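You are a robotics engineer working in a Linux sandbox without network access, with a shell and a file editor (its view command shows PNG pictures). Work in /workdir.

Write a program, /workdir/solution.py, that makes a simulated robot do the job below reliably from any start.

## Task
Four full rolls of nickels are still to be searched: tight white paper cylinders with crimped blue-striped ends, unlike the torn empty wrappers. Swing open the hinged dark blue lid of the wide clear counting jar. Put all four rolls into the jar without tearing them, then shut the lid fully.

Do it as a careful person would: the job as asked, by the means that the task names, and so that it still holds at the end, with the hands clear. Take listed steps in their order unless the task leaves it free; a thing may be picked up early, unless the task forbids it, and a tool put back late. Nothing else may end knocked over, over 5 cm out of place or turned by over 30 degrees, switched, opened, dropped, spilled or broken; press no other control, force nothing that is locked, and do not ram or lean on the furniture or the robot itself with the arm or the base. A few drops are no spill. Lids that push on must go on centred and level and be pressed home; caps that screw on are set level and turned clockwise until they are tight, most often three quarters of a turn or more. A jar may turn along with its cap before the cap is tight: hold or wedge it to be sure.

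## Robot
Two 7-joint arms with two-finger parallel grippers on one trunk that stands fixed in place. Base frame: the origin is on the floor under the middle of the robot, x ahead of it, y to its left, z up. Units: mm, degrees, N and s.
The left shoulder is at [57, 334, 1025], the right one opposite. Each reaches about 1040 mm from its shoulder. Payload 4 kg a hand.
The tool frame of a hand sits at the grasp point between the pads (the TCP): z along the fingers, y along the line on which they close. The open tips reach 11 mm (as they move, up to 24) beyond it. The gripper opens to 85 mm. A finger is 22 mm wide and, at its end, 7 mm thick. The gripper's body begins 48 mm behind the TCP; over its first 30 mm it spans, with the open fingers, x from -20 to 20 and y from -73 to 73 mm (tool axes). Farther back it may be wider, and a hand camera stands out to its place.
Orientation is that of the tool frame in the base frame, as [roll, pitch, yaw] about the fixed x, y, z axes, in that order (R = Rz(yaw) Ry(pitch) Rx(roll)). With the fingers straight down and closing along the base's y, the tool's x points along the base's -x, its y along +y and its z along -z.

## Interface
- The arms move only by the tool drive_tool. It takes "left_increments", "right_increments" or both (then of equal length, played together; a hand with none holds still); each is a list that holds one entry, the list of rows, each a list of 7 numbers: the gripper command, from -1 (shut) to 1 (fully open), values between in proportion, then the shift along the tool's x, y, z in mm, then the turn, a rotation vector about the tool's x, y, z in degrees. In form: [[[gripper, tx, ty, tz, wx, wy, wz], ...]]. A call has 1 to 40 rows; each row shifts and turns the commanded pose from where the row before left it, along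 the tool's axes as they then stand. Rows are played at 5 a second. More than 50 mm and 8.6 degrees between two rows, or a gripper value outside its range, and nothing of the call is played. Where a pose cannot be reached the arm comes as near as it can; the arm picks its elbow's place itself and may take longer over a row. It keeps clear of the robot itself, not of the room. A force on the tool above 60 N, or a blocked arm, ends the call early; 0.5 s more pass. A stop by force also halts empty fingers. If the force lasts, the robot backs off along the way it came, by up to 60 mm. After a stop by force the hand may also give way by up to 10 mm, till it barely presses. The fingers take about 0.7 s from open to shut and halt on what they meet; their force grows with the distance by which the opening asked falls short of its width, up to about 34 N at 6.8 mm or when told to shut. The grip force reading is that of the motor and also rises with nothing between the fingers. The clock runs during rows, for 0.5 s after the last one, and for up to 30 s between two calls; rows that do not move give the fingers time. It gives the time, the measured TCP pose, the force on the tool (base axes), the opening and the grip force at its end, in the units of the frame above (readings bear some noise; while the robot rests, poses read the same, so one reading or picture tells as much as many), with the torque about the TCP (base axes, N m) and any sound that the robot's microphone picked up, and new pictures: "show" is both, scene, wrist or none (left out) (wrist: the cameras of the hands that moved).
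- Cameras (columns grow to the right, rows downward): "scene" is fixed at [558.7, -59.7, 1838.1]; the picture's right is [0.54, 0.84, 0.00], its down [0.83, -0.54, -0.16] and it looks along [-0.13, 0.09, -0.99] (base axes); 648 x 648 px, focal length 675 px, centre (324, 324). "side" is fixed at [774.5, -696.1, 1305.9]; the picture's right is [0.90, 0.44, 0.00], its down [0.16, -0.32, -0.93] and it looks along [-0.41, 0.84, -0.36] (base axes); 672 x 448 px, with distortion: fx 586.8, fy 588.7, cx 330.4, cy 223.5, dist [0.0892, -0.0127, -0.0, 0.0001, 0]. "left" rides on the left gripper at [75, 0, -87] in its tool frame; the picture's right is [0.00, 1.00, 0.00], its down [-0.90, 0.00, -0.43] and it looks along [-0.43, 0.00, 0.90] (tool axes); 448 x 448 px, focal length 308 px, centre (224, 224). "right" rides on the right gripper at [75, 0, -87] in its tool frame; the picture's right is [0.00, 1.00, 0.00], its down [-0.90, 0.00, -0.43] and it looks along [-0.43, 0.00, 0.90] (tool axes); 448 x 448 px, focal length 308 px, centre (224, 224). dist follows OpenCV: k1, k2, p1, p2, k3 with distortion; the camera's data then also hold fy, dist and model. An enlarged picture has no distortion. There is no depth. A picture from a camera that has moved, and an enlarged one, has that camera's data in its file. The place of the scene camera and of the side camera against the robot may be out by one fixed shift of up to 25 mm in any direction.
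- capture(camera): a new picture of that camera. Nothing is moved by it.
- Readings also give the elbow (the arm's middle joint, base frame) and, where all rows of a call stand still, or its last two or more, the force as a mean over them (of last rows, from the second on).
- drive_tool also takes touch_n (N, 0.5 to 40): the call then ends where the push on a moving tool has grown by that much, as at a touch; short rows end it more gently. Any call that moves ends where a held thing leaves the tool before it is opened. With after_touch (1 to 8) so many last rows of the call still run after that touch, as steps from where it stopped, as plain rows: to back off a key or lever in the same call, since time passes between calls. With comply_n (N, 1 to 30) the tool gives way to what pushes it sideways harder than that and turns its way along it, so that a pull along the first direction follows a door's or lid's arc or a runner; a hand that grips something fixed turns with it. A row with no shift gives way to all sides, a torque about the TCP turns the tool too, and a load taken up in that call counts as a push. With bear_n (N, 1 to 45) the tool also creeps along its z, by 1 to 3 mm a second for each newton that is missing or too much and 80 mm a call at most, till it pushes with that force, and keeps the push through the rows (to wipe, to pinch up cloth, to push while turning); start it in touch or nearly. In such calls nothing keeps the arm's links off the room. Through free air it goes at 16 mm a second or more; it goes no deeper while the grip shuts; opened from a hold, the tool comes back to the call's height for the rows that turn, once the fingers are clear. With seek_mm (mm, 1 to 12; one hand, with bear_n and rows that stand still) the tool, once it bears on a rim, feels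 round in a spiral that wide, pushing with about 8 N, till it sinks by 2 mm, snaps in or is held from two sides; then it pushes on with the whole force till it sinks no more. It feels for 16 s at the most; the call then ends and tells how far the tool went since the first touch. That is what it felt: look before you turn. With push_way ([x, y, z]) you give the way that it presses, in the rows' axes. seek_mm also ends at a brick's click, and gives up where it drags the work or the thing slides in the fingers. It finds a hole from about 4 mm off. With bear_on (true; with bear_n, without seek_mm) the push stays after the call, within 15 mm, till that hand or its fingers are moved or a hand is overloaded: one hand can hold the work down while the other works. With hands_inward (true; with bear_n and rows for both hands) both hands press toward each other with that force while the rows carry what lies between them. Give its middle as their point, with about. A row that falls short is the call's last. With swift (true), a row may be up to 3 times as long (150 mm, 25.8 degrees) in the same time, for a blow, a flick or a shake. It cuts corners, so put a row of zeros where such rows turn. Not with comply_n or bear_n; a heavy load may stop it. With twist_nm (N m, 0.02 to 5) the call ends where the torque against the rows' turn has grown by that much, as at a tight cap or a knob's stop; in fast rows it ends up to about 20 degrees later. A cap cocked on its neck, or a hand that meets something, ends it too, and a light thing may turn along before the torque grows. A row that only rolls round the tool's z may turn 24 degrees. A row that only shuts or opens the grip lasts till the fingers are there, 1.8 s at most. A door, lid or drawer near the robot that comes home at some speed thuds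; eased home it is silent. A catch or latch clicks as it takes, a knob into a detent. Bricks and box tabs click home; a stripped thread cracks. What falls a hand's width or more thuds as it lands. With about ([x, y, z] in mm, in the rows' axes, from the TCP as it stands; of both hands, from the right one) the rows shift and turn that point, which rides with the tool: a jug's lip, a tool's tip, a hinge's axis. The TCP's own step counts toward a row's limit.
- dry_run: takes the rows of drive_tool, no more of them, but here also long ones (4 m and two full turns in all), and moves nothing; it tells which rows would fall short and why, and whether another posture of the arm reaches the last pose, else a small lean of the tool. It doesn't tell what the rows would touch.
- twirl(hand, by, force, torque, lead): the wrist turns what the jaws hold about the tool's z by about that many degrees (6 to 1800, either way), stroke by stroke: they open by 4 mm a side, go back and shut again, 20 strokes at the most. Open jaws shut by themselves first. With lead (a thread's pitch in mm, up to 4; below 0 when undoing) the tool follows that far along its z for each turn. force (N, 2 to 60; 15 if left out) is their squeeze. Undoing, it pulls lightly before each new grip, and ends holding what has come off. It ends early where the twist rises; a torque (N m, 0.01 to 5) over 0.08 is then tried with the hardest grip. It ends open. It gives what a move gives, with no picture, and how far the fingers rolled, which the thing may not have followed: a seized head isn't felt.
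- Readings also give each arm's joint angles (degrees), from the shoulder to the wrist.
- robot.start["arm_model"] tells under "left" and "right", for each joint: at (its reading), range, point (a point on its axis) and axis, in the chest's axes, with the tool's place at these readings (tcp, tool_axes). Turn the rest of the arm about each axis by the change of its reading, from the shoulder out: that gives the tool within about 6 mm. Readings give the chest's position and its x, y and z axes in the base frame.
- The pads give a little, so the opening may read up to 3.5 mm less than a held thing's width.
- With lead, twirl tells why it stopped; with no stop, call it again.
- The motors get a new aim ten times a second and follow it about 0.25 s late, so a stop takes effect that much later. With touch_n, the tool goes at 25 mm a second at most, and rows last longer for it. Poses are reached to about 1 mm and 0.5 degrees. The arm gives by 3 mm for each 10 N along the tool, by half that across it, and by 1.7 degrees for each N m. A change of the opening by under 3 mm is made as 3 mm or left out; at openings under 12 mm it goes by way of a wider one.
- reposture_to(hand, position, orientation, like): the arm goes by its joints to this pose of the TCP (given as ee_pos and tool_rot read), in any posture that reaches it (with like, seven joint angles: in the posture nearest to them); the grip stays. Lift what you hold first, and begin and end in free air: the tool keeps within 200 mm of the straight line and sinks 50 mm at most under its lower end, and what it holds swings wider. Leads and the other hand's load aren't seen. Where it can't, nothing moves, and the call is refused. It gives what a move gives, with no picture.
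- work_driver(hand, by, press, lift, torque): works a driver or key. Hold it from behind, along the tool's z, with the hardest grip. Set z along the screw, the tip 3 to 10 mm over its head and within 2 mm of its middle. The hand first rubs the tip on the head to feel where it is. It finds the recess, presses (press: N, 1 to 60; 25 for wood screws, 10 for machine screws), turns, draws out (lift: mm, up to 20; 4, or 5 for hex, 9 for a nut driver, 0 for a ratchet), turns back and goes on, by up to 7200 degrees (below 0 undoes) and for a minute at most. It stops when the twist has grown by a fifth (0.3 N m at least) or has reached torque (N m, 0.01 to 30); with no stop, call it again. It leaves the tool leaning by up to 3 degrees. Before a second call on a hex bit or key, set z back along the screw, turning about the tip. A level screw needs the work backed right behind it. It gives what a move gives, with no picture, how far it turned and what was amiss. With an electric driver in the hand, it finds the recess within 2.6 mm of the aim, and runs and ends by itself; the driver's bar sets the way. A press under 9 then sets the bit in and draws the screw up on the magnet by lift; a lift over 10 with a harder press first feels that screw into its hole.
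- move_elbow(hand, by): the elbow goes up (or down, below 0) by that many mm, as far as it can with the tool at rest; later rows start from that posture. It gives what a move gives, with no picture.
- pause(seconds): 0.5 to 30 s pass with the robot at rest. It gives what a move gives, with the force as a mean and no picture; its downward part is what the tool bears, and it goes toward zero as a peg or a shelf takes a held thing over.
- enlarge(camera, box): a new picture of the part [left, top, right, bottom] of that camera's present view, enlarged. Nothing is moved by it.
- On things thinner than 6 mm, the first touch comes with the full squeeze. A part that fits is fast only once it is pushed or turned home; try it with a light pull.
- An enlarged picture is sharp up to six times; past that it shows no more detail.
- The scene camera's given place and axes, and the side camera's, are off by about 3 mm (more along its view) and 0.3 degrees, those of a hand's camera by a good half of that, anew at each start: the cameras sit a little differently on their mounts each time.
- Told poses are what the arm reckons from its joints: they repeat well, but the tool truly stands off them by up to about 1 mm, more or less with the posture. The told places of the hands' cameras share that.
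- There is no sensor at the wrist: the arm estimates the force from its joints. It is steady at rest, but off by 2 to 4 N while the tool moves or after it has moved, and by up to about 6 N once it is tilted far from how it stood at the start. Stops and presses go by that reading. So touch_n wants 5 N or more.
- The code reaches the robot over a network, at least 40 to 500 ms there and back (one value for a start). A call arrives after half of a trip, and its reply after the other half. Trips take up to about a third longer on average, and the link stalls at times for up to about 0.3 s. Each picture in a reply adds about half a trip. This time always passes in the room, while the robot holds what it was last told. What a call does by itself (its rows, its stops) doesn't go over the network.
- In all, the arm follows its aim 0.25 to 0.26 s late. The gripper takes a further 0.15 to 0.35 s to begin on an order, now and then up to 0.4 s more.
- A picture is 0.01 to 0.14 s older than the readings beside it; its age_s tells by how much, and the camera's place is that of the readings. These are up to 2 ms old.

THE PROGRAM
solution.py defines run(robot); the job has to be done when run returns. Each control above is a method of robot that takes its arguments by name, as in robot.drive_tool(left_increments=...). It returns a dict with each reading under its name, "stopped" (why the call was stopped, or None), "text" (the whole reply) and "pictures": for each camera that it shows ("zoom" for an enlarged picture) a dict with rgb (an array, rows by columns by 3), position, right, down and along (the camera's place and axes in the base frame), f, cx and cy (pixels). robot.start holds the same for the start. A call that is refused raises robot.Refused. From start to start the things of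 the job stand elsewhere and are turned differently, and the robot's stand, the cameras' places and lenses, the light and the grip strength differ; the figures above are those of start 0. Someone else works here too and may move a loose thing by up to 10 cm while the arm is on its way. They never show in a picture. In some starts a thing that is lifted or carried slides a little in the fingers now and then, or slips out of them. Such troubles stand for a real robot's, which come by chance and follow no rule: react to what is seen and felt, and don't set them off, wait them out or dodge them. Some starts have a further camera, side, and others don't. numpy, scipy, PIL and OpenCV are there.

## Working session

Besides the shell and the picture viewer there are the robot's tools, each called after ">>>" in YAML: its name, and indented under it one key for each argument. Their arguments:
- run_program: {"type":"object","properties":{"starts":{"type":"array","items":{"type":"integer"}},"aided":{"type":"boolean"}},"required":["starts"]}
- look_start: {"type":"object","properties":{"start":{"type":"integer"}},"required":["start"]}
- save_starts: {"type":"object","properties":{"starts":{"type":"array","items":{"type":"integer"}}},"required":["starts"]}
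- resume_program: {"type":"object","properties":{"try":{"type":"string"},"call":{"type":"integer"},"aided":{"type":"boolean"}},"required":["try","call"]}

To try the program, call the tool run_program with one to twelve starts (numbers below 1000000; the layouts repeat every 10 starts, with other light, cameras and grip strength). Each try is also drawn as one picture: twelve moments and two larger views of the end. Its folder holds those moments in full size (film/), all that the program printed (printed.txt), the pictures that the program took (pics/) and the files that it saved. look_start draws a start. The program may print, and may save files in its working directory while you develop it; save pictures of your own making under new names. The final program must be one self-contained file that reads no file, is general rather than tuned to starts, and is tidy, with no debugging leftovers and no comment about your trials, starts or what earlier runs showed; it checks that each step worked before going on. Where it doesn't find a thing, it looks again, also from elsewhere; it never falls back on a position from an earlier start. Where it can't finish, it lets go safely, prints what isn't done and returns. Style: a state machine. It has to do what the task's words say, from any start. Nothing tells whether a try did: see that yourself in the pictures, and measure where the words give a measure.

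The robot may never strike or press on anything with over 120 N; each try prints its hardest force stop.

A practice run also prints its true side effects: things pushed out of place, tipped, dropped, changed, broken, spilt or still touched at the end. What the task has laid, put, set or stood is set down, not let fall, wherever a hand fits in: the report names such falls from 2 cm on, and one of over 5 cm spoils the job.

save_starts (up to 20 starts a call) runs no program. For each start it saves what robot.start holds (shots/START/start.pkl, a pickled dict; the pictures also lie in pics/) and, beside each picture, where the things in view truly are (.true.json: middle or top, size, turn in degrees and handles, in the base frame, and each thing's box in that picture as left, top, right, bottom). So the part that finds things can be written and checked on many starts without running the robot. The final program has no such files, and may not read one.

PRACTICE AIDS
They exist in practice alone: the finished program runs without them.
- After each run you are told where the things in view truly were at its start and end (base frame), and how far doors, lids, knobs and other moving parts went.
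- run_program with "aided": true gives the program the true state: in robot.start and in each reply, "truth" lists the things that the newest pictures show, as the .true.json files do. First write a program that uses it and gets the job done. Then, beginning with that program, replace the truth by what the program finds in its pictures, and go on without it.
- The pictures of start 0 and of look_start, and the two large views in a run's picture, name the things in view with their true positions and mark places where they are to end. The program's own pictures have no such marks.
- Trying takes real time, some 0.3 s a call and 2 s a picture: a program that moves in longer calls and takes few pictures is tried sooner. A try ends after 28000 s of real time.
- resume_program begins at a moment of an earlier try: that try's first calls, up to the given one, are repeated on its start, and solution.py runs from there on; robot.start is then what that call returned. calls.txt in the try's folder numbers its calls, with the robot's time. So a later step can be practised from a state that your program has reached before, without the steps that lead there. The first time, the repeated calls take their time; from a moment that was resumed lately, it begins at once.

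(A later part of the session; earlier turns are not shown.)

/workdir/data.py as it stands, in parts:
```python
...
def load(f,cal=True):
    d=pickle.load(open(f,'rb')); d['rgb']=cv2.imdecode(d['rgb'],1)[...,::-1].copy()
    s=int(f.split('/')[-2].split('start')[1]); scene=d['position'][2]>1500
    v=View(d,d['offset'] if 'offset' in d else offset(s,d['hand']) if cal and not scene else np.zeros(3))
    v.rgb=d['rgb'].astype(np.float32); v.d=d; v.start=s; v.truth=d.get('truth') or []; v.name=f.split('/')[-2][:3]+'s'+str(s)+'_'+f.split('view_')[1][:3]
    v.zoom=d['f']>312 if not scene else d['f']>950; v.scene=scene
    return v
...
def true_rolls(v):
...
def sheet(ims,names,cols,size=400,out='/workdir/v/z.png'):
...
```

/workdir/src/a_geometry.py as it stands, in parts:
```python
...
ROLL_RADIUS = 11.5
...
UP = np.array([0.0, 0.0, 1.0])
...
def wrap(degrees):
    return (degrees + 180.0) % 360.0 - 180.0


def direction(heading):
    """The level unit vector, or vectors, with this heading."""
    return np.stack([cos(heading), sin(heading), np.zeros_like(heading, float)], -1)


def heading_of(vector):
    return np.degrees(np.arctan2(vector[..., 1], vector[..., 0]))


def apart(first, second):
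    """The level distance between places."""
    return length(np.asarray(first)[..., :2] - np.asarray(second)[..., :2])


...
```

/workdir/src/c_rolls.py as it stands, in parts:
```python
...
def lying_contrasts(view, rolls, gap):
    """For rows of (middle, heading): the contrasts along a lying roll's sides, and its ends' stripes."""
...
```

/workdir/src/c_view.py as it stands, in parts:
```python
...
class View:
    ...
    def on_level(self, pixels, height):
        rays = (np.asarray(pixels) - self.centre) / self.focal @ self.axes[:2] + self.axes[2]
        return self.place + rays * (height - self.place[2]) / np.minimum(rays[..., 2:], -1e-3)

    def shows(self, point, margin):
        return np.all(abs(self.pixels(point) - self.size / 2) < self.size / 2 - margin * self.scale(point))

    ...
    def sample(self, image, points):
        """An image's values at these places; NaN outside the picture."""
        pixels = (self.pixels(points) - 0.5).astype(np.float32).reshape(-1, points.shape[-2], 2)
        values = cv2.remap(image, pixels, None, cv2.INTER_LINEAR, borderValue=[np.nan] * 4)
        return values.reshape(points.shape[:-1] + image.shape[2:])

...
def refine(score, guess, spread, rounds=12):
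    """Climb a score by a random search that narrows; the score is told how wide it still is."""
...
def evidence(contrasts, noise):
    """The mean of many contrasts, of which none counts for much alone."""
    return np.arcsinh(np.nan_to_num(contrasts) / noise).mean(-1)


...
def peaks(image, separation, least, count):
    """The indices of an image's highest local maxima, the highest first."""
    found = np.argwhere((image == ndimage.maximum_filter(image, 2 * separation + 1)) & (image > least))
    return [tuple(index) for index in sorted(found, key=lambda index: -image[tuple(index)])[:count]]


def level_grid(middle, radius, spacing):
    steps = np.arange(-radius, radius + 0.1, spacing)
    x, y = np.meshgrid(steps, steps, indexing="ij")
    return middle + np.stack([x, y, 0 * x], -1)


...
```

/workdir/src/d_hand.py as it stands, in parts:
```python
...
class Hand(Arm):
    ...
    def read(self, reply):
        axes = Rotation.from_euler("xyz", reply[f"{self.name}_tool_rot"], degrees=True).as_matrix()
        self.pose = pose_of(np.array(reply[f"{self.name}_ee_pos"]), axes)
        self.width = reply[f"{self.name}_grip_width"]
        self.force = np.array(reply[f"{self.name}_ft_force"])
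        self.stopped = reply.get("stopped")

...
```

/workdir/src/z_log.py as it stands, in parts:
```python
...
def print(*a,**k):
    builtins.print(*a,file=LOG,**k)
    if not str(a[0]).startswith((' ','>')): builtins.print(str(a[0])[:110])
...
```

```bash
cd /workdir; cat src/b_planning.py; ls runs/015_start26 | head -80
```

```text
# ---------------------------------------------------------------- the robot's shape and reach

def finger_reach(opening):
    """How far the fingertips stand out beyond the TCP at this opening."""
    return np.sqrt(57.15 ** 2 - (opening / 2 - 4.9) ** 2) - 32.5


def hand_surface(opening):
    """Points on the hand and the wrist, in the tool's axes."""
    tip, pad = finger_reach(opening), opening / 2
    knuckle = (np.interp(opening, [23, 85], [65, 73]), np.interp(opening, [23, 85], [-70, -85]))
    pad_outline = [(pad, tip - 38), (pad, tip), (pad + 6.5, tip), (pad + 13.5, tip - 7),
                   (pad + 13.5, tip - 37)]
    link_outline = [(pad + 13.5, tip - 38), (pad + 27, tip - 44), (pad + 32, tip - 50), knuckle,
                    (knuckle[0] - 6, knuckle[1] - 10)]
    strut_outline = [(pad + 13, tip - 42), (20, -85)]
    points = []
    for outline, half_width, spacing in ((pad_outline, 11, 9), (link_outline, 14, 9),
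                                         (strut_outline, 20, 16)):
        for first, second in zip(outline[:-1], outline[1:]):
            count = int(np.ceil(length(np.subtract(second, first)) / spacing))
            for y, z in np.linspace(first, second, count, endpoint=False):
                points += [(x, side * y, z) for x in (-half_width, half_width) for side in (-1, 1)]
    for xs, ys, zs in (((-54,), (-16, 0, 16), (-82, -102, -122)),
                       ((62, 85, 96), (-15, 15), (-80, -100)),
                       ((50, 77), (-45, 0, 45), (-132, -160)),
                       ((-20, 20), (0,), (-48,))):
        points += itertools.product(xs, ys, zs)
    ring = direction(np.arange(0.0, 360.0, 36.0))
    for z in range(-90, -370, -30):
        points += list(ring * (39 if z > -200 else 48) + z * UP)
    return np.array(points, float)


def placed(points, poses):
    """Points given in the tool's axes, in the base frame at each pose."""
    poses = np.asarray(poses)
    return poses[..., None, :3] + points @ np.swapaxes(axes_of(poses), -1, -2)


def clearance(points, poses, obstacles):
    """For each pose, the least distance from these points of the tool to any obstacle."""
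    cloud = placed(points, poses)
    return np.min([distance(cloud).min(-1) for distance in obstacles], 0)


class Arm:
    """One arm's reach, reckoned with its elbow straight up."""

    def __init__(self, name, start):
        model = start["arm_model"][name]
        points = np.array(model["point"] + [model["tcp"]]) @ np.array(start["chest axes"])
        points += start["chest position"]
        self.name = name
        self.shoulder = np.r_[points[0, :2], points[1, 2]]
        self.trunk = np.array(start["chest position"])
        self.upper = length(points[3] - points[1])
        self.fore = length(points[5] - points[3])
        self.hand = length(points[7] - points[5])
        self.sense = np.sign(model["axis"][0][2])
        self.outward = np.sign(self.shoulder[1])
        self.rest = np.r_[self.shoulder + [310, 200 * self.outward, 130], 0, 0, 0]

    def joints(self, poses):
        """The wrist's place and the seven joint angles at these poses."""
        axes = axes_of(poses)
        tool = axes[..., 2]
        wrist = np.asarray(poses)[..., :3] - self.hand * tool
        span, line = length(wrist - self.shoulder), unit(wrist - self.shoulder)

        def corner(side, other):
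            cosine = (span ** 2 + side ** 2 - other ** 2) / (2 * span * side)
            return np.degrees(np.arccos(np.clip(cosine, -1, 1)))

        def twist(first, second, about):
            return np.degrees(np.arctan2(dot(np.cross(first, second), about), dot(first, second)))

        raised, dropped = corner(self.upper, self.fore), corner(self.fore, self.upper)
        level = unit(np.cross(UP, line))
        forearm = cos(dropped)[..., None] * line - sin(dropped)[..., None] * np.cross(line, level)
        bend = unit(np.cross(forearm, tool))
        return wrist, np.stack([
            self.sense * heading_of(line), np.degrees(np.arccos(line[..., 2])) - raised, 0 * span,
            raised + dropped, -self.sense * twist(level, bend, forearm), twist(forearm, tool, bend),
            -self.sense * twist(np.cross(tool, bend), axes[..., 0], tool)], -1)

    def strain(self, poses):
        """0 for an easy pose, 1 near a limit, infinite where the arm should not go."""
        wrist, joints = self.joints(poses)
        joints = abs(joints)
        spare = self.upper + self.fore - length(wrist - self.shoulder)
        measures = ((spare, 50, 8), (joints[..., 3], 120, 139), (joints[..., 4], 90, 150),
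                    (joints[..., 5], 98, 114), (joints[..., 5], 40, 16), (joints[..., 6], 125, 166),
                    (apart(wrist, self.trunk), 300, 220), (apart(wrist, self.shoulder), 240, 150))
        shares = np.array([np.maximum((value - easy) / (limit - easy), 0)
                           for value, easy, limit in measures])
        return np.where(shares.max(0) > 1, np.inf, np.sum(shares ** 2, 0))


def crowding(gap, wanted, least):
    """A cost that grows as a gap falls short of what is wanted; infinite below the least."""
    return np.where(gap < least, np.inf, (np.maximum(wanted - gap, 0) / (wanted - least)) ** 2)


def effort(waypoints):
    legs = np.diff(waypoints, axis=0)
    return np.sum(length(legs[:, :3]) + 2.0 * length(legs[:, 3:5]) + 0.7 * abs(legs[:, 5]))


def plan_route(arm, start, goal, points, obstacles, margin=22.0):
    """The shortest of a family of arches from pose to pose that is free and in reach."""
    margin = min(margin, clearance(points, [start, goal], obstacles).min() - 3.0)
    toward_shoulder = unit((arm.shoulder - (start + goal)[:3] / 2)[:2])
    detours = [np.zeros(3)] + [size * direction(heading) for size in (90.0, 180.0)
                               for heading in range(0, 360, 45)]
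    nearest = wrap(goal[5] - start[5])
    routes = []
    for spin in (nearest, nearest - np.copysign(360.0, nearest)):
        end = np.r_[goal[:5], start[5] + spin]
        routes.append(np.array([start, end]))
        for rise, steep, detour, lean in itertools.product(
                (0, 50, 110, 190), (0.0, 0.5, 1.0), detours, (None, 0.0, 25.0)):
            height = max(start[2], end[2]) + rise
            middle = shifted((start + end) / 2, detour)
            middle[2] = height
            if lean is not None:
                middle[3:5] = lean * toward_shoulder
            routes.append(np.array([start, shifted(start, steep * (height - start[2]) * UP), middle,
                                    shifted(end, steep * (height - end[2]) * UP), end]))
    allowed = min(arm.strain(start), 3.0) + 0.3
    best, best_cost = None, np.inf
    for route in sorted(routes, key=effort):
        if effort(route) >= best_cost:
            break
        poses = in_steps(route, 20.0, 8.0)[1:]
        if not len(poses):
            return route
        strain = arm.strain(poses)
        if np.isinf(arm.strain(start)):
            strain = strain[min(np.argmax(np.isfinite(strain)), 6):]
        cost = effort(route) + 250.0 * max(strain.max() - max(allowed, strain[-1] + 0.3), 0)
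        if (cost < best_cost and clearance(points, poses[::4], obstacles).min() >= margin
                and clearance(points, poses, obstacles).min() >= margin):
            best, best_cost = route, cost
    return best


# ---------------------------------------------------------------- swinging the lid

@dataclass
class Swing:
    """A way to swing the lid with its edge caught loosely between the fingers.

    One pad lies under the tab like a ramp, `ramp` degrees from level, and steepens
    to `last` as the lid rises. The hand may lie over toward the hinge's line by
    `skew`, which eases to `last_skew`. `side` tells which finger is the lower one.
    """
    arm: Arm
    ramp: float
    last: float
    skew: float
    last_skew: float
    side: int

    def pose(self, jar, angle, depth, opening, gap=0.0, behind=0.0):
        """The pose at which the tab of a lid at this angle is `depth` inside the fingers.

        The lower pad is `gap` off the lid; with `behind` at 1 the upper pad bears the lid instead.
        """
        slope = np.interp(angle, [self.ramp - 10, LID_OPEN], [self.ramp, self.last])
        skew = np.interp(angle, [45, LID_OPEN], [self.skew, self.last_skew])
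        outward, across, normal = jar.swung(slope)
        edge, inner = HINGE_OFFSET + LID_RADIUS, TAB_END - depth
        lid = replace(jar, lid=angle)
        under = [(TAB_END, 0, TAB_UNDERSIDE)]
        if inner < edge - 2:
            under += [(edge, 0, LID_UNDERSIDE), (inner if slope < angle else edge, 0, LID_UNDERSIDE)]
        elif slope < angle:
            under += [(inner, 0, TAB_UNDERSIDE)]
        under = lid.on_lid(under)
        lower = (under @ normal).min()
        upper = lid.on_lid((TAB_END, 0, TAB_TOP)) @ normal
        face = lower + behind * (upper - opening - lower) - gap
        corner = under[0] + (face - under[0] @ normal) * normal - depth * outward
        back = cos(skew) * outward + sin(skew) * across
        tip = corner - np.clip(skew / 30, -1, 1) * 11 * (cos(skew) * across - sin(skew) * outward)
        y = self.side * normal
        return pose_of(tip + normal * opening / 2 + back * finger_reach(opening),
                       np.column_stack([np.cross(back, y), y, -back]))

    def rising(self, jar):
        """Poses and openings that open the lid and lay it against its stop.

        The pad draws outward all the way up: dragging inward, it would tip the light jar.
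        """
        angles = np.r_[0.0:6.0:2.0, 6.0:84.0:3.0, 84.0:110.1:2.0]
        depths = np.interp(angles, [0, 75, 96, 106], [14.5, 9, 9.5, 12])
        openings = np.interp(angles, [10, 60, 92, 102], [TAB_OPENING, 20, 20, 30])
        behind = np.interp(angles, [90, 98], [0, 1])
        return np.array([self.pose(jar, angle, depth, opening, behind=share) for angle, depth, opening, share
                         in zip(angles, depths, openings, behind)]), openings

    def falling(self, jar):
        """Poses and openings that take the lid off its stop and ease it shut."""
        angles = np.r_[jar.lid - 2:22.0:-3.5, 22.0:6.0:-2.0, 6.0:-0.1:-1.0]
        depths = np.interp(angles, [12, 35, 60], [12.5, 12.5, 25])
        openings = np.interp(angles, [10, 45], [TAB_OPENING, 25])
        return np.array([self.pose(jar, *row) for row in zip(angles, depths, openings)]), openings

    def at_tab(self, jar):
        """From free air to just under the shut lid's tab."""
        under = self.pose(jar, 0.0, 14.5, TAB_OPENING, gap=5.0)
        outward = jar.swung(self.ramp)[0]
        return np.array([backed_off(shifted(under, 45 * outward + 20 * UP), 30),
                         shifted(under, 30 * outward), under])

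    def at_edge(self, jar):
        """From free air to astride the open lid's edge."""
        angle = jar.lid if jar.is_open else LID_OPEN
        astride = self.pose(jar, angle, 25.0, 25.0, gap=3.0)
        return np.array([shifted(astride, 60 * jar.swung(angle)[0]), astride])


def plan_swings(arms, jar, obstacles):
    """Ways to swing the lid with their costs, the easiest first."""
    options = []
    points = hand_surface(TAB_OPENING)
    for arm, ramp, last, skew, keep, side in itertools.product(
            arms, (35, 40, 45, 55), (90, 105), (0, -25, 25, -45, 45, -60, 60, -75, 75), (0, 1), (-1, 1)):
        if keep and not skew:
            continue
        swing = Swing(arm, ramp, last, skew, skew * keep, side)
        entry = swing.at_tab(jar)
        if np.isinf(arm.strain(entry).max()):
            continue
        arc = [swing.pose(jar, angle, 14.5, 25.0) for angle in range(0, 111, 10)]
        poses = np.vstack([entry, arc, swing.at_edge(jar)[::-1]])
        cost = (arm.strain(poses).max() + crowding(clearance(points, poses[:7], obstacles).min(), 25, 10)
                + (skew / 80) ** 2 + (1 - keep) * abs(skew) / 60 + ((ramp - 35) / 14) ** 2)
        if np.isfinite(cost):
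            options.append((cost, swing))
    return sorted(options, key=lambda option: option[0])


# ---------------------------------------------------------------- moving the rolls

def grip_on(lean, depth):
    """A held roll, in the tool's axes: the fingertips meet its axis `depth` from its upper end."""
    axis = np.array([sin(lean), 0.0, -cos(lean)])
    return Roll(UP * finger_reach(2 * ROLL_RADIUS) - (ROLL_LENGTH / 2 - depth) * axis, axis)


END_GRIPS = [grip_on(lean, END_DEPTH) for lean in (15, -15)]
SIDE_GRIPS = [grip_on(lean, depth) for lean, depth in
              ((-45, 45), (-55, 38), (-32, 45), (-45, 24), (-58, 22), (65, 36), (78, 26))]


def upright_poses(held, middle):
    """Poses, all the way round, that hold this roll upright with its middle at this place."""
    axes = Rotation.align_vectors(UP, held.axis)[0].as_matrix()
    pose = pose_of(-axes @ held.middle, axes)
    spins = np.arange(0.0, 360.0, 15.0)
    turns = Rotation.from_rotvec(np.outer(spins, UP), degrees=True)
    return np.c_[middle + turns.apply(pose[:3]), turns.apply(np.r_[pose[3:5], 0])[:, :2],
                 pose[5] + spins]


def grasp_poses(held, roll):
    """Poses at which the fingers would get this hold on a roll."""
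    if roll.stands:
        return upright_poses(held, roll.middle)
    poses = []
    for sense in (1, -1):
        axes = Rotation.align_vectors([sense * roll.axis, UP], [held.axis, -UP],
                                      weights=[np.inf, 1])[0].as_matrix()
        poses.append(pose_of(roll.middle + UP - axes @ held.middle, axes))
    return np.array(poses)


def free_slots(jar, inside):
    """In each quarter of the jar, the best place for one more upright roll, and its cost."""
    grid = np.array([(x, y, 0.0) for x in range(-27, 28) for y in range(-27, 28)])
    grid = grid[length(grid) < 27]
    for quarter in (45.0, 135.0, 225.0, 315.0):
        miss = length(grid - SLOT_OFFSET * direction(jar.heading + quarter))
        places = jar.foot + grid + UP * (JAR_FLOOR + ROLL_LENGTH / 2)
        cost = np.where(miss < 17, (miss / 7) ** 2, np.inf)
        for roll in inside:
            if roll.stands:
                cost = cost + 3 * crowding(roll.distance(places) - ROLL_RADIUS, 8.0, 1.0)
        if np.isfinite(cost.min()):
            yield places[cost.argmin()], cost.min()


def plan_deposit(arm, held, jar, inside, shunned=()):
    """The cost and pose at which to let an upright roll go, as deep in the jar as the hand fits."""
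    points = hand_surface(RELEASE_OPENING)
    best = (np.inf, None)
    for place, slot_cost in free_slots(jar, inside):
        slot_cost += 4 * sum(apart(place, other) < ROLL_RADIUS for other in shunned)
        poses = upright_poses(held, place)
        fingertips = placed(UP[None] * finger_reach(2 * ROLL_RADIUS), poses[0])[0]
        for depth in (45, 43, 41, 37, 30):
            rise = max(jar.rim[2] - depth - fingertips[2], 0.0)
            path = shifted(np.repeat(poses[:, None], 4, 1), np.outer(rise + np.array([0, 25, 60, 130]), UP))
            cost = (slot_cost + 0.12 * rise + 0.3 * max(rise - 19, 0) + arm.strain(path).max(1)
                    + 2 * crowding(clearance(points, path[:, 0], [jar.wall_distance]), 6.0, 1.5)
                    + 2 * crowding(clearance(points, path, [jar.lid_distance]).min(1), 10.0, 2.0))
            for roll in inside:
                cost = cost + crowding(clearance(points, path[:, 0], [roll.distance]), 2.0, 0.0)
            if cost.min() < best[0]:
                best = (cost.min(), path[cost.argmin(), 0])
    return best


def approach_costs(arm, poses, opening, obstacles, table):
    """The cost of coming in to each of these poses along the fingers."""
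    points = hand_surface(opening)
    path = np.stack([backed_off(poses, distance) for distance in (0, 30, 60, HOVER)], 1)
    height = placed(points[points[:, 2] < -20], poses)[..., 2].min(-1) - table
    return (arm.strain(path).max(1) + crowding(height, 35.0, 10.0)
            + 3 * crowding(clearance(points, path, obstacles).min(1), 18.0, 1.0))


def plan_standing(arm, held, spots, obstacles, table):
    """The cost and pose at which to stand a held roll on one of these (spot, cost) pairs."""
    best = (np.inf, None)
    for spot, spot_cost in spots:
        if spot_cost < best[0]:
            poses = upright_poses(held, standing_roll(spot).middle)
            cost = (spot_cost + approach_costs(arm, poses, GRASP_OPENINGS[0], obstacles, table)
                    + arm.strain(shifted(poses, 60 * UP)))
            if cost.min() < best[0]:
                best = (cost.min(), poses[cost.argmin()])
    return best


@dataclass
class Grasp:
    arm: Arm
    held: Roll
    pose: np.ndarray
    opening: float
    cost: float


def plan_grasp(arm, held, roll, obstacles, table, shunned=()):
    """The easiest way for this arm to get this hold on a roll, unlike the poses that have failed."""
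    poses = grasp_poses(held, roll)
    bother = abs(wrap(poses[:, 5] - arm.pose[5])) / 600
    for pose in shunned:
        bother += 3 * (pose_gaps(poses, pose) < 40)
    options = []
    for rank, opening in enumerate(GRASP_OPENINGS):
        cost = approach_costs(arm, poses, opening, obstacles, table) + bother + 0.5 * rank
        options.append(Grasp(arm, held, poses[cost.argmin()], opening, cost.min()))
    return min(options, key=lambda grasp: grasp.cost)


def plan_looks(arm, target, distance):
    """Poses from which the hand's camera sees a place from above, the easiest first."""
    options = []
    for spin, lean, bearing in itertools.product(range(0, 360, 30), (0, 12, 24), range(0, 360, 60)):
        if lean or not bearing:
            options.append(np.r_[0, 0, 0, lean * direction(bearing)[:2], spin])
    poses = np.array(options)
    axes = axes_of(poses)
    sight = axes @ CAMERA_SIGHT
    poses[:, :3] = target - distance * sight - axes @ CAMERA_PLACE
    cost = (arm.strain(poses) + (length(sight[:, :2]) / sin(20)) ** 2
            + abs(wrap(poses[:, 5] - arm.pose[5])) / 200 + length(poses[:, :3] - arm.pose[:3]) / 600)
    return [(cost[index], poses[index]) for index in np.argsort(cost) if np.isfinite(cost[index])]


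calls.txt
film
film.png
log.txt
pics
printed.txt
solution.py
view_001_get_ready.pkl
view_002_get_ready.pkl
view_007_find_jar.pkl
view_009_inspect_jar.pkl
view_010_inspect_jar.pkl
view_011_inspect_jar.pkl
view_014_find_rolls.pkl
view_015_find_rolls.pkl
view_018_open_lid.pkl
view_028_inspect_jar.pkl
view_029_inspect_jar.pkl
view_030_inspect_jar.pkl
view_033_inspect_roll.pkl
view_034_inspect_roll.pkl
view_037_take_roll.pkl
view_038_take_roll.pkl
view_046_put_in_jar.pkl
view_053_inspect_jar.pkl
view_054_inspect_jar.pkl
view_055_inspect_jar.pkl
view_058_inspect_roll.pkl
view_059_inspect_roll.pkl
view_064_take_roll.pkl
view_065_take_roll.pkl
view_073_put_in_jar.pkl
view_080_inspect_jar.pkl
view_081_inspect_jar.pkl
view_082_inspect_jar.pkl
view_085_inspect_roll.pkl
view_086_inspect_roll.pkl
view_089_find_rolls.pkl
view_090_find_rolls.pkl
view_093_inspect_roll.pkl
view_094_inspect_roll.pkl
view_097_find_rolls.pkl
view_098_find_rolls.pkl
view_099_find_rolls.pkl
view_100_find_rolls.pkl
view_101_find_rolls.pkl
view_102_find_rolls.pkl
view_103_find_rolls.pkl
view_104_find_rolls.pkl
view_105_find_rolls.pkl
view_106_find_rolls.pkl
view_107_find_rolls.pkl
view_108_find_rolls.pkl
view_109_find_rolls.pkl
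view_110_find_rolls.pkl
view_111_find_rolls.pkl
view_112_find_rolls.pkl
view_115_find_rolls.pkl
view_116_find_rolls.pkl
view_119_find_rolls.pkl
view_120_find_rolls.pkl
view_123_find_rolls.pkl
view_124_find_rolls.pkl
view_127_find_rolls.pkl
view_128_find_rolls.pkl
view_130_find_rolls.pkl
view_131_find_rolls.pkl
view_134_find_rolls.pkl
view_135_find_rolls.pkl
view_138_find_rolls.pkl
view_139_find_rolls.pkl
view_142_find_rolls.pkl
view_143_find_rolls.pkl
view_146_find_rolls.pkl
view_147_find_rolls.pkl
view_150_find_rolls.pkl
view_151_find_rolls.pkl
view_154_find_rolls.pkl
view_155_find_rolls.pkl
view_158_find_rolls.pkl
```

```bash
cd /workdir; cat > t5.py <<'E'
exec(open('data.py').read())
fs=[f for f in sorted(glob.glob('runs/015_start26/view_*')) if int(f.split('view_')[1][:3]) in (15,86,90,94,98,177,201,204,205)]
ims=[];names=[]
for f in fs:
    v=load(f); ims.append(v.rgb); names.append(v.name)
    for r in true_rolls(v):
        if r.stands or not v.shows(r.middle,30): continue
        g=np.r_[r.middle,heading_of(r.axis)]
        def score(tries, width):
            sides, strength, _ = lying_contrasts(v, tries, max(4.0 * width, 0.8))
            return evidence(sides, 0.1) + evidence(np.hstack(strength), 0.08)
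        h=g[3]
        spread = [[*5 * direction(h), 0], [*2 * direction(h + 90), 0], [0, 0, 0, 4]]
        b=refine(score,g,spread)
        s,st,p=lying_contrasts(v,b[None],1.5)
        np.set_printoptions(precision=2)
        print(v.name,r.middle,b-g,'sides',np.mean(s>.1).round(2),'str',st.mean(-1).ravel(),'pur',np.median(p,-1).ravel())
sheet(ims,names,3,450)
E
python t5.py
```

```text
015s26_015 [660. -19. 774.] [-2.42 -2.14  0.   -0.52] sides 1.0 str [0.15 0.19] pur [0.93 0.97]
015s26_015 [665.  91. 774.] [-1.28 -1.93  0.   -0.16] sides 1.0 str [0.13 0.22] pur [0.94 0.95]
015s26_086 [660. -19. 774.] [-1.82 -0.89  0.    0.03] sides 1.0 str [0.04 0.07] pur [0.88 0.95]
015s26_090 [660. -19. 774.] [-1.4  -2.16  0.   -0.54] sides 1.0 str [0.11 0.19] pur [0.91 0.95]
015s26_090 [665.  91. 774.] [-1.27 -1.91  0.   -0.18] sides 1.0 str [0.11 0.18] pur [0.91 0.92]
015s26_094 [660. -19. 774.] [-1.48 -0.4   0.   -0.23] sides 1.0 str [0.05 0.11] pur [0.87 0.95]
015s26_098 [660. -19. 774.] [-1.4  -2.17  0.   -0.55] sides 1.0 str [0.1  0.19] pur [0.91 0.95]
015s26_098 [665.  91. 774.] [-1.27 -1.91  0.   -0.18] sides 1.0 str [0.11 0.18] pur [0.91 0.92]
015s26_177 [665.  91. 774.] [ 0.99 -1.17  0.    0.14] sides 0.96 str [0.09 0.19] pur [0.9  0.97]
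015s26_201 [660. -19. 774.] [-1.03 -0.23  0.    0.02] sides 1.0 str [0.03 0.08] pur [0.86 0.96]
015s26_201 [579.  91. 771.] [-1.29 -0.22  0.   -0.06] sides 1.0 str [0.06 0.03] pur [0.88 0.89]
015s26_204 [660. -19. 774.] [-0.73 -2.1   0.   -1.18] sides 1.0 str [0.02 0.03] pur [0.71 0.81]
015s26_204 [579.  91. 771.] [-1.99 -1.05  0.   -0.2 ] sides 1.0 str [0.02 0.01] pur [0.62 0.36]
015s26_205 [660. -19. 774.] [-1.4  -2.17  0.   -0.54] sides 1.0 str [0.1  0.19] pur [0.91 0.95]
015s26_205 [579.  91. 771.] [-2.13 -1.2   0.    0.03] sides 1.0 str [0.14 0.11] pur [0.95 0.95]
```

View /workdir/v/z.png

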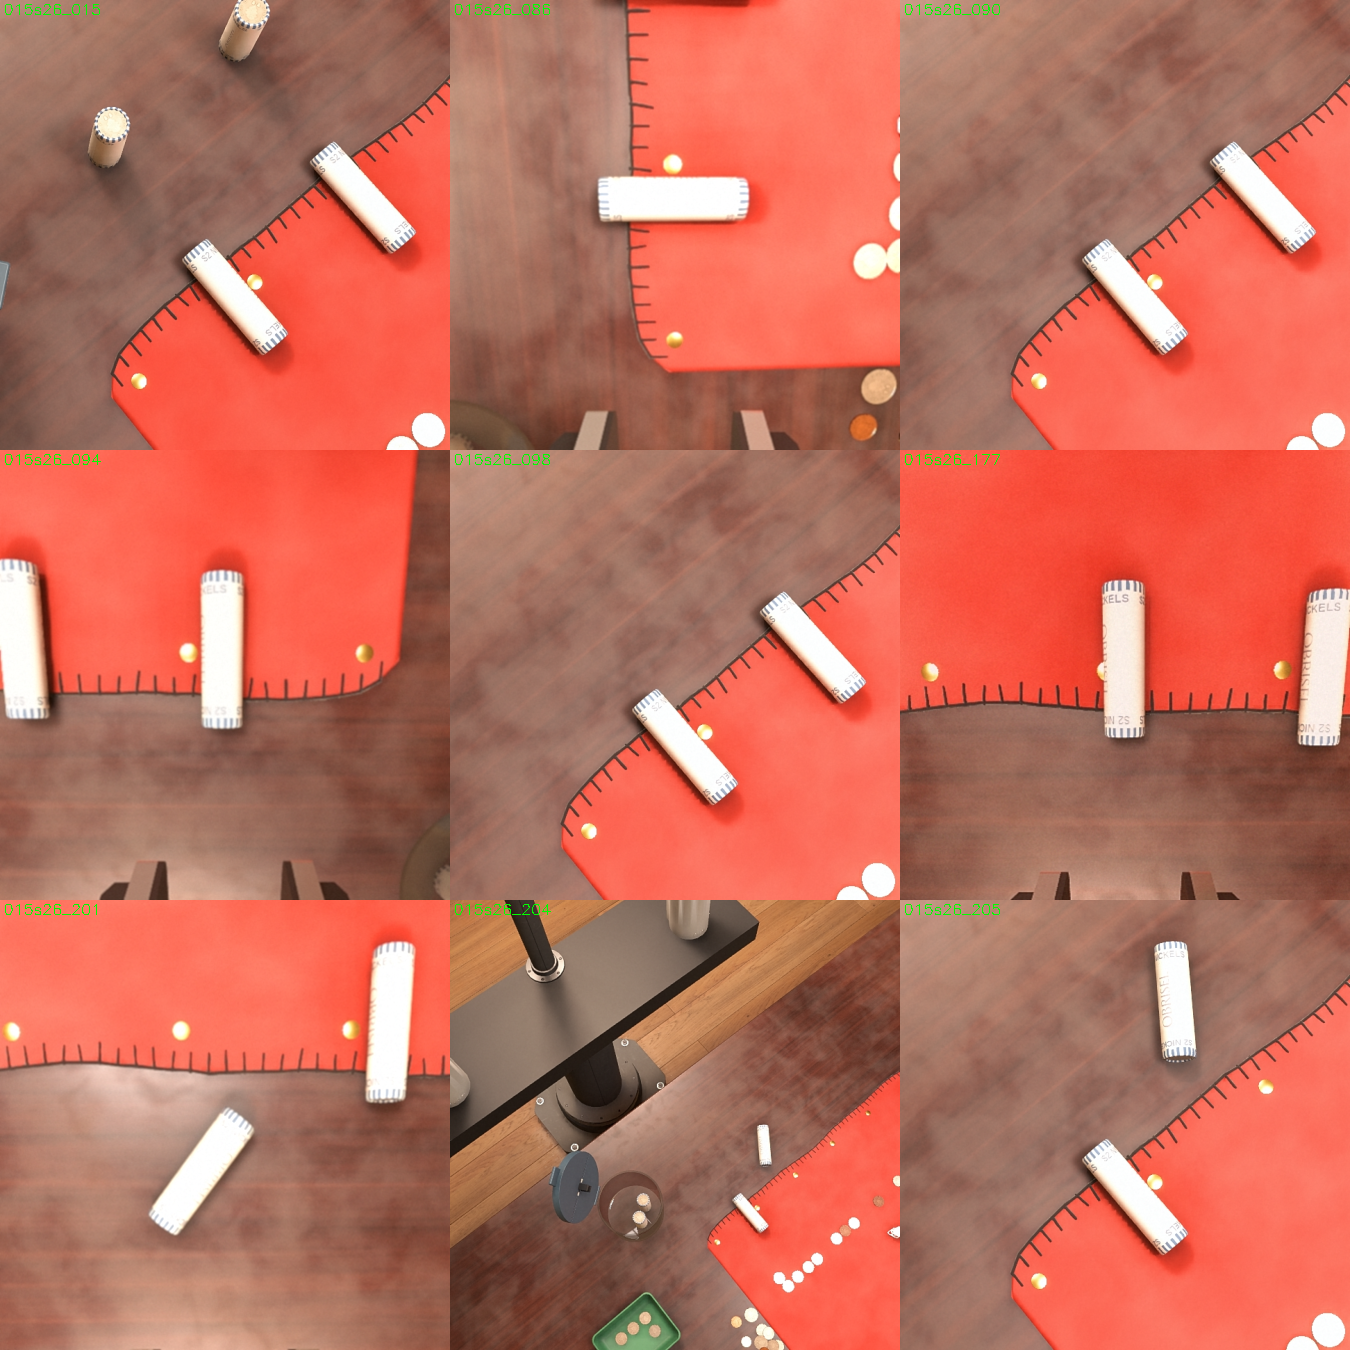

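```bash
cd /workdir; for s in 20 21 22 23 24 25 27 28 29 31 32; do echo "== $s: $(grep -c '> find_rolls' runs/015_start$s/log.txt) finds"; grep -E "CHECK|HEARD|REACH|cpu|slipped|fell|STOP" runs/015_start$s/log.txt | grep -v "force on the tool changed" | cut -c1-150; done; grep -h "tilt" runs/015_*/log.txt | grep -v "tilt 0 \[\(0, \)*0\?\]" | head -30
```

```text
== 20: 3 finds
   cpu 20
   HEARD 280 heard: thud
== 21: 1 finds
== 22: 1 finds
   STOP 118 stopped in row 8 (right hand): the held thing left the tool; the commanded pose is now the measured one
take_roll: the roll slipped out of the right hand
   HEARD 205 heard: thud
== 23: 1 finds
   STOP 92 stopped in row 7 (right hand): the held thing left the tool; the commanded pose is now the measured one
take_roll: the roll slipped out of the right hand
== 24: 1 finds
   HEARD 166 heard: thud
== 25: 1 finds
   HEARD 113 heard: thud
   STOP 113 stopped in row 8 (left hand): the held thing left the tool; the commanded pose is now the measured one
put_in_jar: the roll slipped out of the left hand
== 27: 1 finds
== 28: 1 finds
   HEARD 175 heard: thud
== 29: 1 finds
   STOP 74 stopped in row 8 (right hand): the held thing left the tool; the commanded pose is now the measured one
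take_roll: the roll slipped out of the right hand
   HEARD 200 heard: thud
== 31: 1 finds
   STOP 127 stopped in row 11 (right hand): the held thing left the tool; the commanded pose is now the measured one
stand_up: the roll slipped out of the right hand
== 32: 1 finds
   CHECK failed [ 454.5 -255.6  759.9] 
   CHECK failed [ 456.1 -254.2  759.9] goes on
   HEARD 183 heard: thud
```

```bash
cd /workdir; cat > t6.py <<'E'
exec(open('data.py').read())
import sys
def cands(view, ground, radius):
    grid = level_grid(ground + (ROLL_RADIUS + 1.5) * UP, radius + 40, 2.0)
    offsets = level_grid(np.zeros(3), 40, 2.0)
    flat = np.nan_to_num(view.sample(view.blue, grid), nan=np.median(view.blue))
    headings, responses = np.arange(0.0, 180.0, 10.0), []
    for heading in headings:
        along, across = offsets @ direction(heading), offsets @ direction(heading + 90)
        boxes = [(abs(along) < 36) & (abs(across - place) < half) for place, half in ((0, 9), (17, 4), (-17, 4))]
        body, left, right = (cv2.filter2D(flat, -1, box / box.sum()) for box in boxes)
        responses.append(body - (left + right) / 2 - abs(left - right) / 4)
    def score(tries, width):
        sides, strength, _ = lying_contrasts(view, tries, max(4.0 * width, 0.8))
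        return evidence(sides, 0.1) + evidence(np.hstack(strength), 0.08)
    out=[]
    for index in peaks(np.max(responses, 0), 7, 0.1, 14):
        heading = headings[np.argmax([response[index] for response in responses])]
        spread = [[*5 * direction(heading), 0], [*2 * direction(heading + 90), 0], [0, 0, 0, 4]]
        best = refine(score, np.r_[grid[index], heading], spread)
        sides, strength, purity = lying_contrasts(view, best[None], 1.5)
        out.append((best,np.mean(sides>.1),strength[:,0],purity[:,0]))
    return out
rows=[]
part=int(sys.argv[1]); k=0
for tag in ('inspect_roll','take_roll','find_rolls'):
    for f in sorted(glob.glob(f'runs/01[45]*/view_*_{tag}.pkl')):
        k+=1
        if k%2!=part: continue
        v=load(f)
        if not v.zoom: continue
        c=v.on_level(v.size/2,773.); c[2]=760
        T=true_rolls(v)
        C=cands(v,c,135. if tag!='take_roll' else 80.)
        for b,s,st,p in C:
            t=min(T,key=lambda r:apart(r.middle,b),default=None)
            d=999 if t is None else apart(t.middle,b)
            ok=t is not None and not t.stands and d<8
            vis=ok and all(v.shows(t.middle+e*t.axis*40,12) for e in(-1,1))
            rows.append(dict(f=f,name=v.name,tag=tag,scene=v.scene,b=b,s=s,st=st,p=p,ok=ok,vis=vis,d=d,near_stand=t is not None and t.stands and d<60,
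               err=None if not ok else ((b[:3]-t.middle)@t.axis,(b[:3]-t.middle)@np.cross(UP,t.axis),wrap(2*(b[3]-heading_of(t.axis)))/2)))
        for t in T:
            if not t.stands and all(v.shows(t.middle+e*t.axis*40,12) for e in(-1,1)) and apart(t.middle,c)<(135 if tag!='take_roll' else 80) and not any(apart(t.middle,b)<8 for b,*_ in C): print('nocand',v.name,t.middle)
pickle.dump(rows,open(f'v/rows{part}.pkl','wb'))
E
(OMP_NUM_THREADS=1 timeout 550 python t6.py 0 & OMP_NUM_THREADS=1 timeout 550 python t6.py 1; wait)
```

```text
nocand 015s20_019 [715. 191. 774.]
nocand 015s20_092 [715. 191. 774.]
nocand 015s20_104 [715. 191. 774.]
nocand 015s20_109 [715. 191. 774.]
nocand 015s20_115 [715. 191. 774.]
```

```bash
cd /workdir; cat > t7.py <<'E'
exec(open('data.py').read())
np.set_printoptions(precision=2)
R=pickle.load(open('v/rows0.pkl','rb'))+pickle.load(open('v/rows1.pkl','rb'))
P=[r for r in R if r['vis']]; N=[r for r in R if not r['ok'] and not r['near_stand'] and r['d']>45]
print(len(P),len(N))
st=lambda r:r['st'].mean(-1).min(); pu=lambda r:np.median(r['p'],-1).min()
print('pos lowest strength'); 
for r in sorted(P,key=st)[:14]: print(r['name'],r['tag'],r['scene'],round(r['s'],2),r['st'].mean(-1),np.median(r['p'],-1),np.array(r['err']))
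print('pos lowest purity'); 
for r in sorted(P,key=pu)[:10]: print(r['name'],r['tag'],r['scene'],round(r['s'],2),r['st'].mean(-1),np.median(r['p'],-1),np.array(r['err']))
print('neg')
for r in sorted([r for r in N if r['s']>.6],key=lambda r:-pu(r))[:14]: print(r['name'],r['tag'],r['scene'],r['b'],round(r['s'],2),r['st'].mean(-1),np.median(r['p'],-1))
print('near stand')
for r in sorted([r for r in R if r['near_stand'] and r['s']>.6],key=lambda r:-pu(r))[:6]: print(r['name'],r['tag'],r['scene'],r['b'],round(r['s'],2),r['st'].mean(-1),np.median(r['p'],-1))
for tag in('inspect_roll','take_roll'):
    E=np.array([r['err'] for r in P if r['tag']==tag]); print(tag,len(E),E.std(0),abs(E).max(0))
E
python t7.py; cat runs/015_start20/log.txt | head -70 | tail -55; for s in 20 22 24 28 29 32; do grep -B3 HEARD runs/015_start$s/log.txt | grep '>' | tail -1; done
```

```text
127 2654
pos lowest strength
015s26_116 find_rolls False 1.0 [0.02 0.06] [0.67 0.92] [-0.78 -0.23 -0.44]
015s26_116 find_rolls False 1.0 [0.02 0.06] [0.65 0.93] [-1.05  0.34 -0.16]
015s26_345 find_rolls False 1.0 [0.03 0.08] [0.81 0.94] [-0.42 -0.08  0.11]
015s26_222 find_rolls False 1.0 [0.03 0.07] [0.84 0.95] [-0.55  0.08 -0.13]
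015s26_222 find_rolls False 1.0 [0.06 0.03] [0.92 0.9 ] [0.89 0.83 0.06]
015s26_201 inspect_roll False 1.0 [0.06 0.03] [0.87 0.9 ] [0.86 1.   0.05]
015s26_128 find_rolls False 0.96 [0.03 0.07] [0.88 0.94] [-1.43  0.31  0.13]
015s26_201 inspect_roll False 1.0 [0.03 0.08] [0.86 0.96] [-0.69 -0.49 -0.05]
015s26_233 find_rolls False 1.0 [0.05 0.03] [0.85 0.9 ] [1.65 0.61 0.06]
015s26_086 inspect_roll False 1.0 [0.04 0.07] [0.87 0.94] [-1.62 -0.82  0.04]
015s26_094 inspect_roll False 1.0 [0.05 0.11] [0.88 0.95] [-1.29 -0.41 -0.25]
015s20_085 inspect_roll False 1.0 [0.06 0.12] [0.9  0.95] [ 0.19 -0.99 -0.27]
015s20_097 inspect_roll False 1.0 [0.06 0.11] [0.9  0.97] [ 0.15 -1.07 -0.39]
015s20_150 find_rolls False 1.0 [0.07 0.12] [0.91 0.93] [ 0.28 -0.31  0.01]
pos lowest purity
015s31_142 take_roll False 1.0 [0.22 0.11] [0.97 0.57] [-3.64  0.05 -0.1 ]
015s26_116 find_rolls False 1.0 [0.02 0.06] [0.65 0.93] [-1.05  0.34 -0.16]
015s26_116 find_rolls False 1.0 [0.02 0.06] [0.67 0.92] [-0.78 -0.23 -0.44]
015s26_345 find_rolls False 1.0 [0.03 0.08] [0.81 0.94] [-0.42 -0.08  0.11]
015s20_109 find_rolls True 1.0 [0.13 0.17] [0.81 0.92] [-5.61 -4.99 -0.15]
015s26_222 find_rolls False 1.0 [0.03 0.07] [0.84 0.95] [-0.55  0.08 -0.13]
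015s26_233 find_rolls False 1.0 [0.05 0.03] [0.85 0.9 ] [1.65 0.61 0.06]
015s24_015 find_rolls True 0.96 [0.19 0.25] [0.85 0.95] [-3.15 -2.86 -0.04]
015s24_015 find_rolls True 1.0 [0.19 0.23] [0.85 0.94] [-3.14 -2.23 -0.16]
015s24_122 take_roll False 0.93 [0.26 0.26] [0.86 0.97] [-1.83  1.75 -0.13]
neg
015s29_017 find_rolls True [312.93 -34.68 773.    81.94] 0.68 [0.04 0.05] [0.47 0.44]
014s10_017 find_rolls True [376.71  53.29 773.    90.49] 0.61 [0.04 0.02] [0.47 0.43]
015s20_020 find_rolls True [902.14 -39.07 773.    -3.34] 0.71 [0.05 0.06] [0.42 0.4 ]
015s28_018 find_rolls True [ 654.86 -265.78  773.     90.06] 0.61 [0.01 0.01] [0.4  0.41]
015s20_091 find_rolls True [ 700.94 -210.5   773.     89.95] 0.68 [0.01 0.01] [0.39 0.39]
015s20_093 find_rolls True [866.06 -37.71 773.     0.63] 0.71 [0.04 0.04] [0.38 0.43]
015s26_105 find_rolls True [ 820.76 -139.53  773.     -0.74] 0.68 [0.02 0.02] [0.38 0.38]
015s20_105 find_rolls True [902.09 -38.47 773.    -2.  ] 0.75 [0.05 0.05] [0.41 0.38]
015s20_105 find_rolls True [866.2  -37.46 773.     0.01] 0.68 [0.04 0.04] [0.37 0.43]
015s20_020 find_rolls True [866.1  -37.75 773.     0.63] 0.71 [0.04 0.04] [0.37 0.48]
015s20_138 find_rolls False [ 320.88 -166.57  773.      1.32] 0.82 [0.04 0.09] [0.37 0.42]
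015s20_093 find_rolls True [901.99 -39.04 773.    -3.46] 0.71 [0.05 0.05] [0.43 0.36]
015s26_372 find_rolls False [ 861.99 -181.92  773.     48.64] 0.61 [0.01 0.03] [0.36 0.37]
015s20_138 find_rolls False [ 414.46 -280.59  773.     90.08] 0.61 [0.01 0.01] [0.37 0.35]
near stand
014s13_041 take_roll False [487.33  12.97 773.   110.37] 0.64 [0.13 0.07] [0.5  0.49]
015s29_176 take_roll False [626.35 161.14 773.    -5.33] 0.61 [0.11 0.11] [0.57 0.48]
015s28_109 take_roll False [605.98 -15.08 773.   124.22] 0.64 [0.13 0.06] [0.64 0.47]
015s23_127 take_roll False [539.14 100.74 773.   140.39] 0.64 [0.12 0.07] [0.57 0.45]
015s25_124 inspect_roll False [472.59 -38.48 773.    32.75] 0.61 [0.02 0.04] [0.43 0.43]
014s13_017 find_rolls True [481.12 168.12 773.    97.86] 0.64 [0.08 0.  ] [0.68 0.36]
inspect_roll 45 [1.33 0.98 0.22] [3.19 2.07 0.77]
take_roll 30 [1.68 1.11 0.25] [3.78 2.69 0.57]
> take_roll 37 68 r
   grasp right 0 [579.9  72.6 849.1  -0.  -15.  450. ] 50.0 0.0
> put_in_jar 48 88 r
> inspect_jar 54 104 r
   jar [ 448.1 -129.   761.2] 175.4 110.0 in 1 1 err [ 0.1 -1.   1.2] tilt 0 [0]
> inspect_roll 58 106 r
   rolls [([580.0, 199.0], 'S'), ([709.0, 185.0], 'L'), ([704.0, 76.0], 'L')]
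> take_roll 61 111 r
   grasp right 0 [578.3 192.8 849.1  -3.9 -14.5 435. ] 50.0 0.0
> put_in_jar 70 127 r
> inspect_jar 77 147 r
   jar [ 448.2 -128.3  761.2] 175.2 110.0 in 2 2 err [ 0.2 -0.3  1.2] tilt 0 [0, 0]
> inspect_roll 81 150 r
   rolls [([709.0, 185.0], 'L')]
> find_rolls 85 156 r
   rolls [([709.0, 185.0], 'L'), ([704.0, 76.0], 'L')]
> inspect_roll 93 164 r
   rolls [([709.0, 185.0], 'L')]
> find_rolls 97 175 r
   rolls [([710.0, 185.0], 'L')]
   cpu 20
> inspect_roll 175 284 l
   rolls [([716.0, 191.0], 'L'), ([711.0, 80.0], 'L')]
> take_roll 179 289 l
   grasp right 2 [704.7 190.7 792.3 -45.   -0.1   0.1] 50.0 0.9
> put_in_jar 192 316 r
> stand_up 192 316 r
   STOP 197 stopped in row 13 (right hand): the force on the tool changed by as much as was asked; the commanded pose now lies on the row's line, as far along as the tool got
> inspect_roll 199 334 r
   rolls [([647.0, 152.0], 'S'), ([711.0, 80.0], 'L')]
> take_roll 203 341 r
   grasp left 0 [641.1 152.4 849.1 -15.    0.  360. ] 50.0 0.7
> put_in_jar 212 363 l
> inspect_jar 220 385 l
   jar [ 449.  -128.1  761.2] 175.5 110.0 in 3 3 err [ 1.  -0.1  1.2] tilt 0 [0, 0, 0]
> inspect_roll 225 389 l
   rolls [([710.0, 81.0], 'L')]
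> take_roll 228 394 l
   grasp right 2 [698.4  80.9 792.3 -45.   -0.2   0.2] 50.0 1.1
> put_in_jar 239 419 r
> stand_up 239 419 r
   STOP 242 stopped in row 14 (right hand): the force on the tool changed by as much as was asked; the commanded pose now lies on the row's line, as far along as the tool got
> inspect_roll 245 436 r
   rolls [([726.0, 133.0], 'S')]
> take_roll 249 443 r
   grasp left 0 [720.1 132.9 849.1 -15.    0.  360. ] 50.0 0.7
> put_in_jar 260 467 l
> inspect_jar 268 486 l
   jar [ 448.5 -129.3  761.2] 176.2 110.0 in 4 4 err [ 0.5 -1.3  1.2] tilt 0 [0, 0, 0, 0]
> shut_lid 272 488 l
   HEARD 280 heard: thud
> inspect_jar 283 522 r
   jar [ 447.7 -130.   761.2] 175.3 0.0 in 4 4 err [-0.3 -2.   1.2] tilt 0 [0, 0, 0, 0]
> withdraw 288 528 r
Done: all four rolls are in the jar and its lid is shut.
> shut_lid 272 488 l
> shut_lid 197 383 r
> shut_lid 160 316 r
> shut_lid 170 351 r
> shut_lid 193 357 r
> shut_lid 178 351 l
```

```bash
cd /workdir; tail -22 runs/015_start20/calls.txt | cut -c1-260; grep -c thud runs/013*/log.txt runs/014*/log.txt 2>/dev/null; cat src/z_swingdbg.py; grep -B3 -A3 CHECK runs/015_start32/log.txt
```

```text
269 488.5 s drive_tool
270 488.6 s capture
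271 489.8 s capture
272 489.9 s enlarge
273 495.7 s drive_tool
274 499.7 s drive_tool
275 500.9 s drive_tool
276 501.0 s capture
277 503.9 s drive_tool
278 505.1 s drive_tool
279 506.7 s drive_tool
280 515.3 s drive_tool
281 517.7 s drive_tool
282 521.3 s drive_tool
283 522.5 s drive_tool
284 526.5 s drive_tool
285 527.8 s drive_tool
286 527.8 s capture
287 529.1 s capture
288 529.3 s enlarge
289 533.0 s drive_tool
290 534.2 s drive_tool
runs/013_start0/log.txt:0
runs/013_start1/log.txt:0
runs/013_start2/log.txt:0
runs/013_start3/log.txt:0
runs/013_start4/log.txt:0
runs/013_start5/log.txt:0
runs/013_start6/log.txt:0
runs/013_start7/log.txt:0
runs/013_start8/log.txt:0
runs/013_start9/log.txt:0
runs/014_start10/log.txt:0
runs/014_start13/log.txt:0
_follow=Hand.follow
def follow(s,poses,openings=None,**o):
    if isinstance(openings,np.ndarray):
        for i in range(0,len(poses),5):
            _follow(s,poses[i:i+5],openings[i:i+5])
            r=s.robot.capture(camera='scene'); T=r['truth']
            if not any(t['name']=='counting jar lid' for t in T): T=T+s.robot.capture(camera=s.name)['truth']
            print('   sw',i+5,[(t['centre'][:2],t['yaw'],t['tilt']) for t in T if t['name']=='counting jar'][:1],[t['now'] for t in T if t['name']=='counting jar lid'][:1],s.width)
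        return True
    return _follow(s,poses,openings,**o)
Hand.follow=follow
def decide(s):
    s.n=getattr(s,'n',0)+1
    if s.n==1:
        e=np.random.default_rng(int(s.jar.foot[0])).choice([-1,1],3)*[2,2,1]; s.jar.foot=s.jar.foot+e; print('   err',e@s.jar.swung(0).T)
        return s.open_lid
Job.decide=decide
> inspect_jar 164 324 r
   jar [ 454.5 -255.6  759.9] 349.0 110.0 in 4 4 err [-0.5 -0.6 -0.1] tilt 0 [0, 0, 0, 0]
> shut_lid 169 328 r
   CHECK failed [ 454.5 -255.6  759.9] 
> inspect_jar 174 344 l
   jar [ 456.1 -254.2  759.9] 349.4 110.0 in 4 4 err [ 1.1  0.8 -0.1] tilt 0 [0, 0, 0, 0]
> shut_lid 178 351 l
   CHECK failed [ 456.1 -254.2  759.9] goes on
   HEARD 183 heard: thud
> inspect_jar 187 380 l
   jar [ 455.8 -255.   759.9] 349.8 0.0 in 4 4 err [ 0.8 -0.  -0.1] tilt 0 [0, 0, 0, 0]
```

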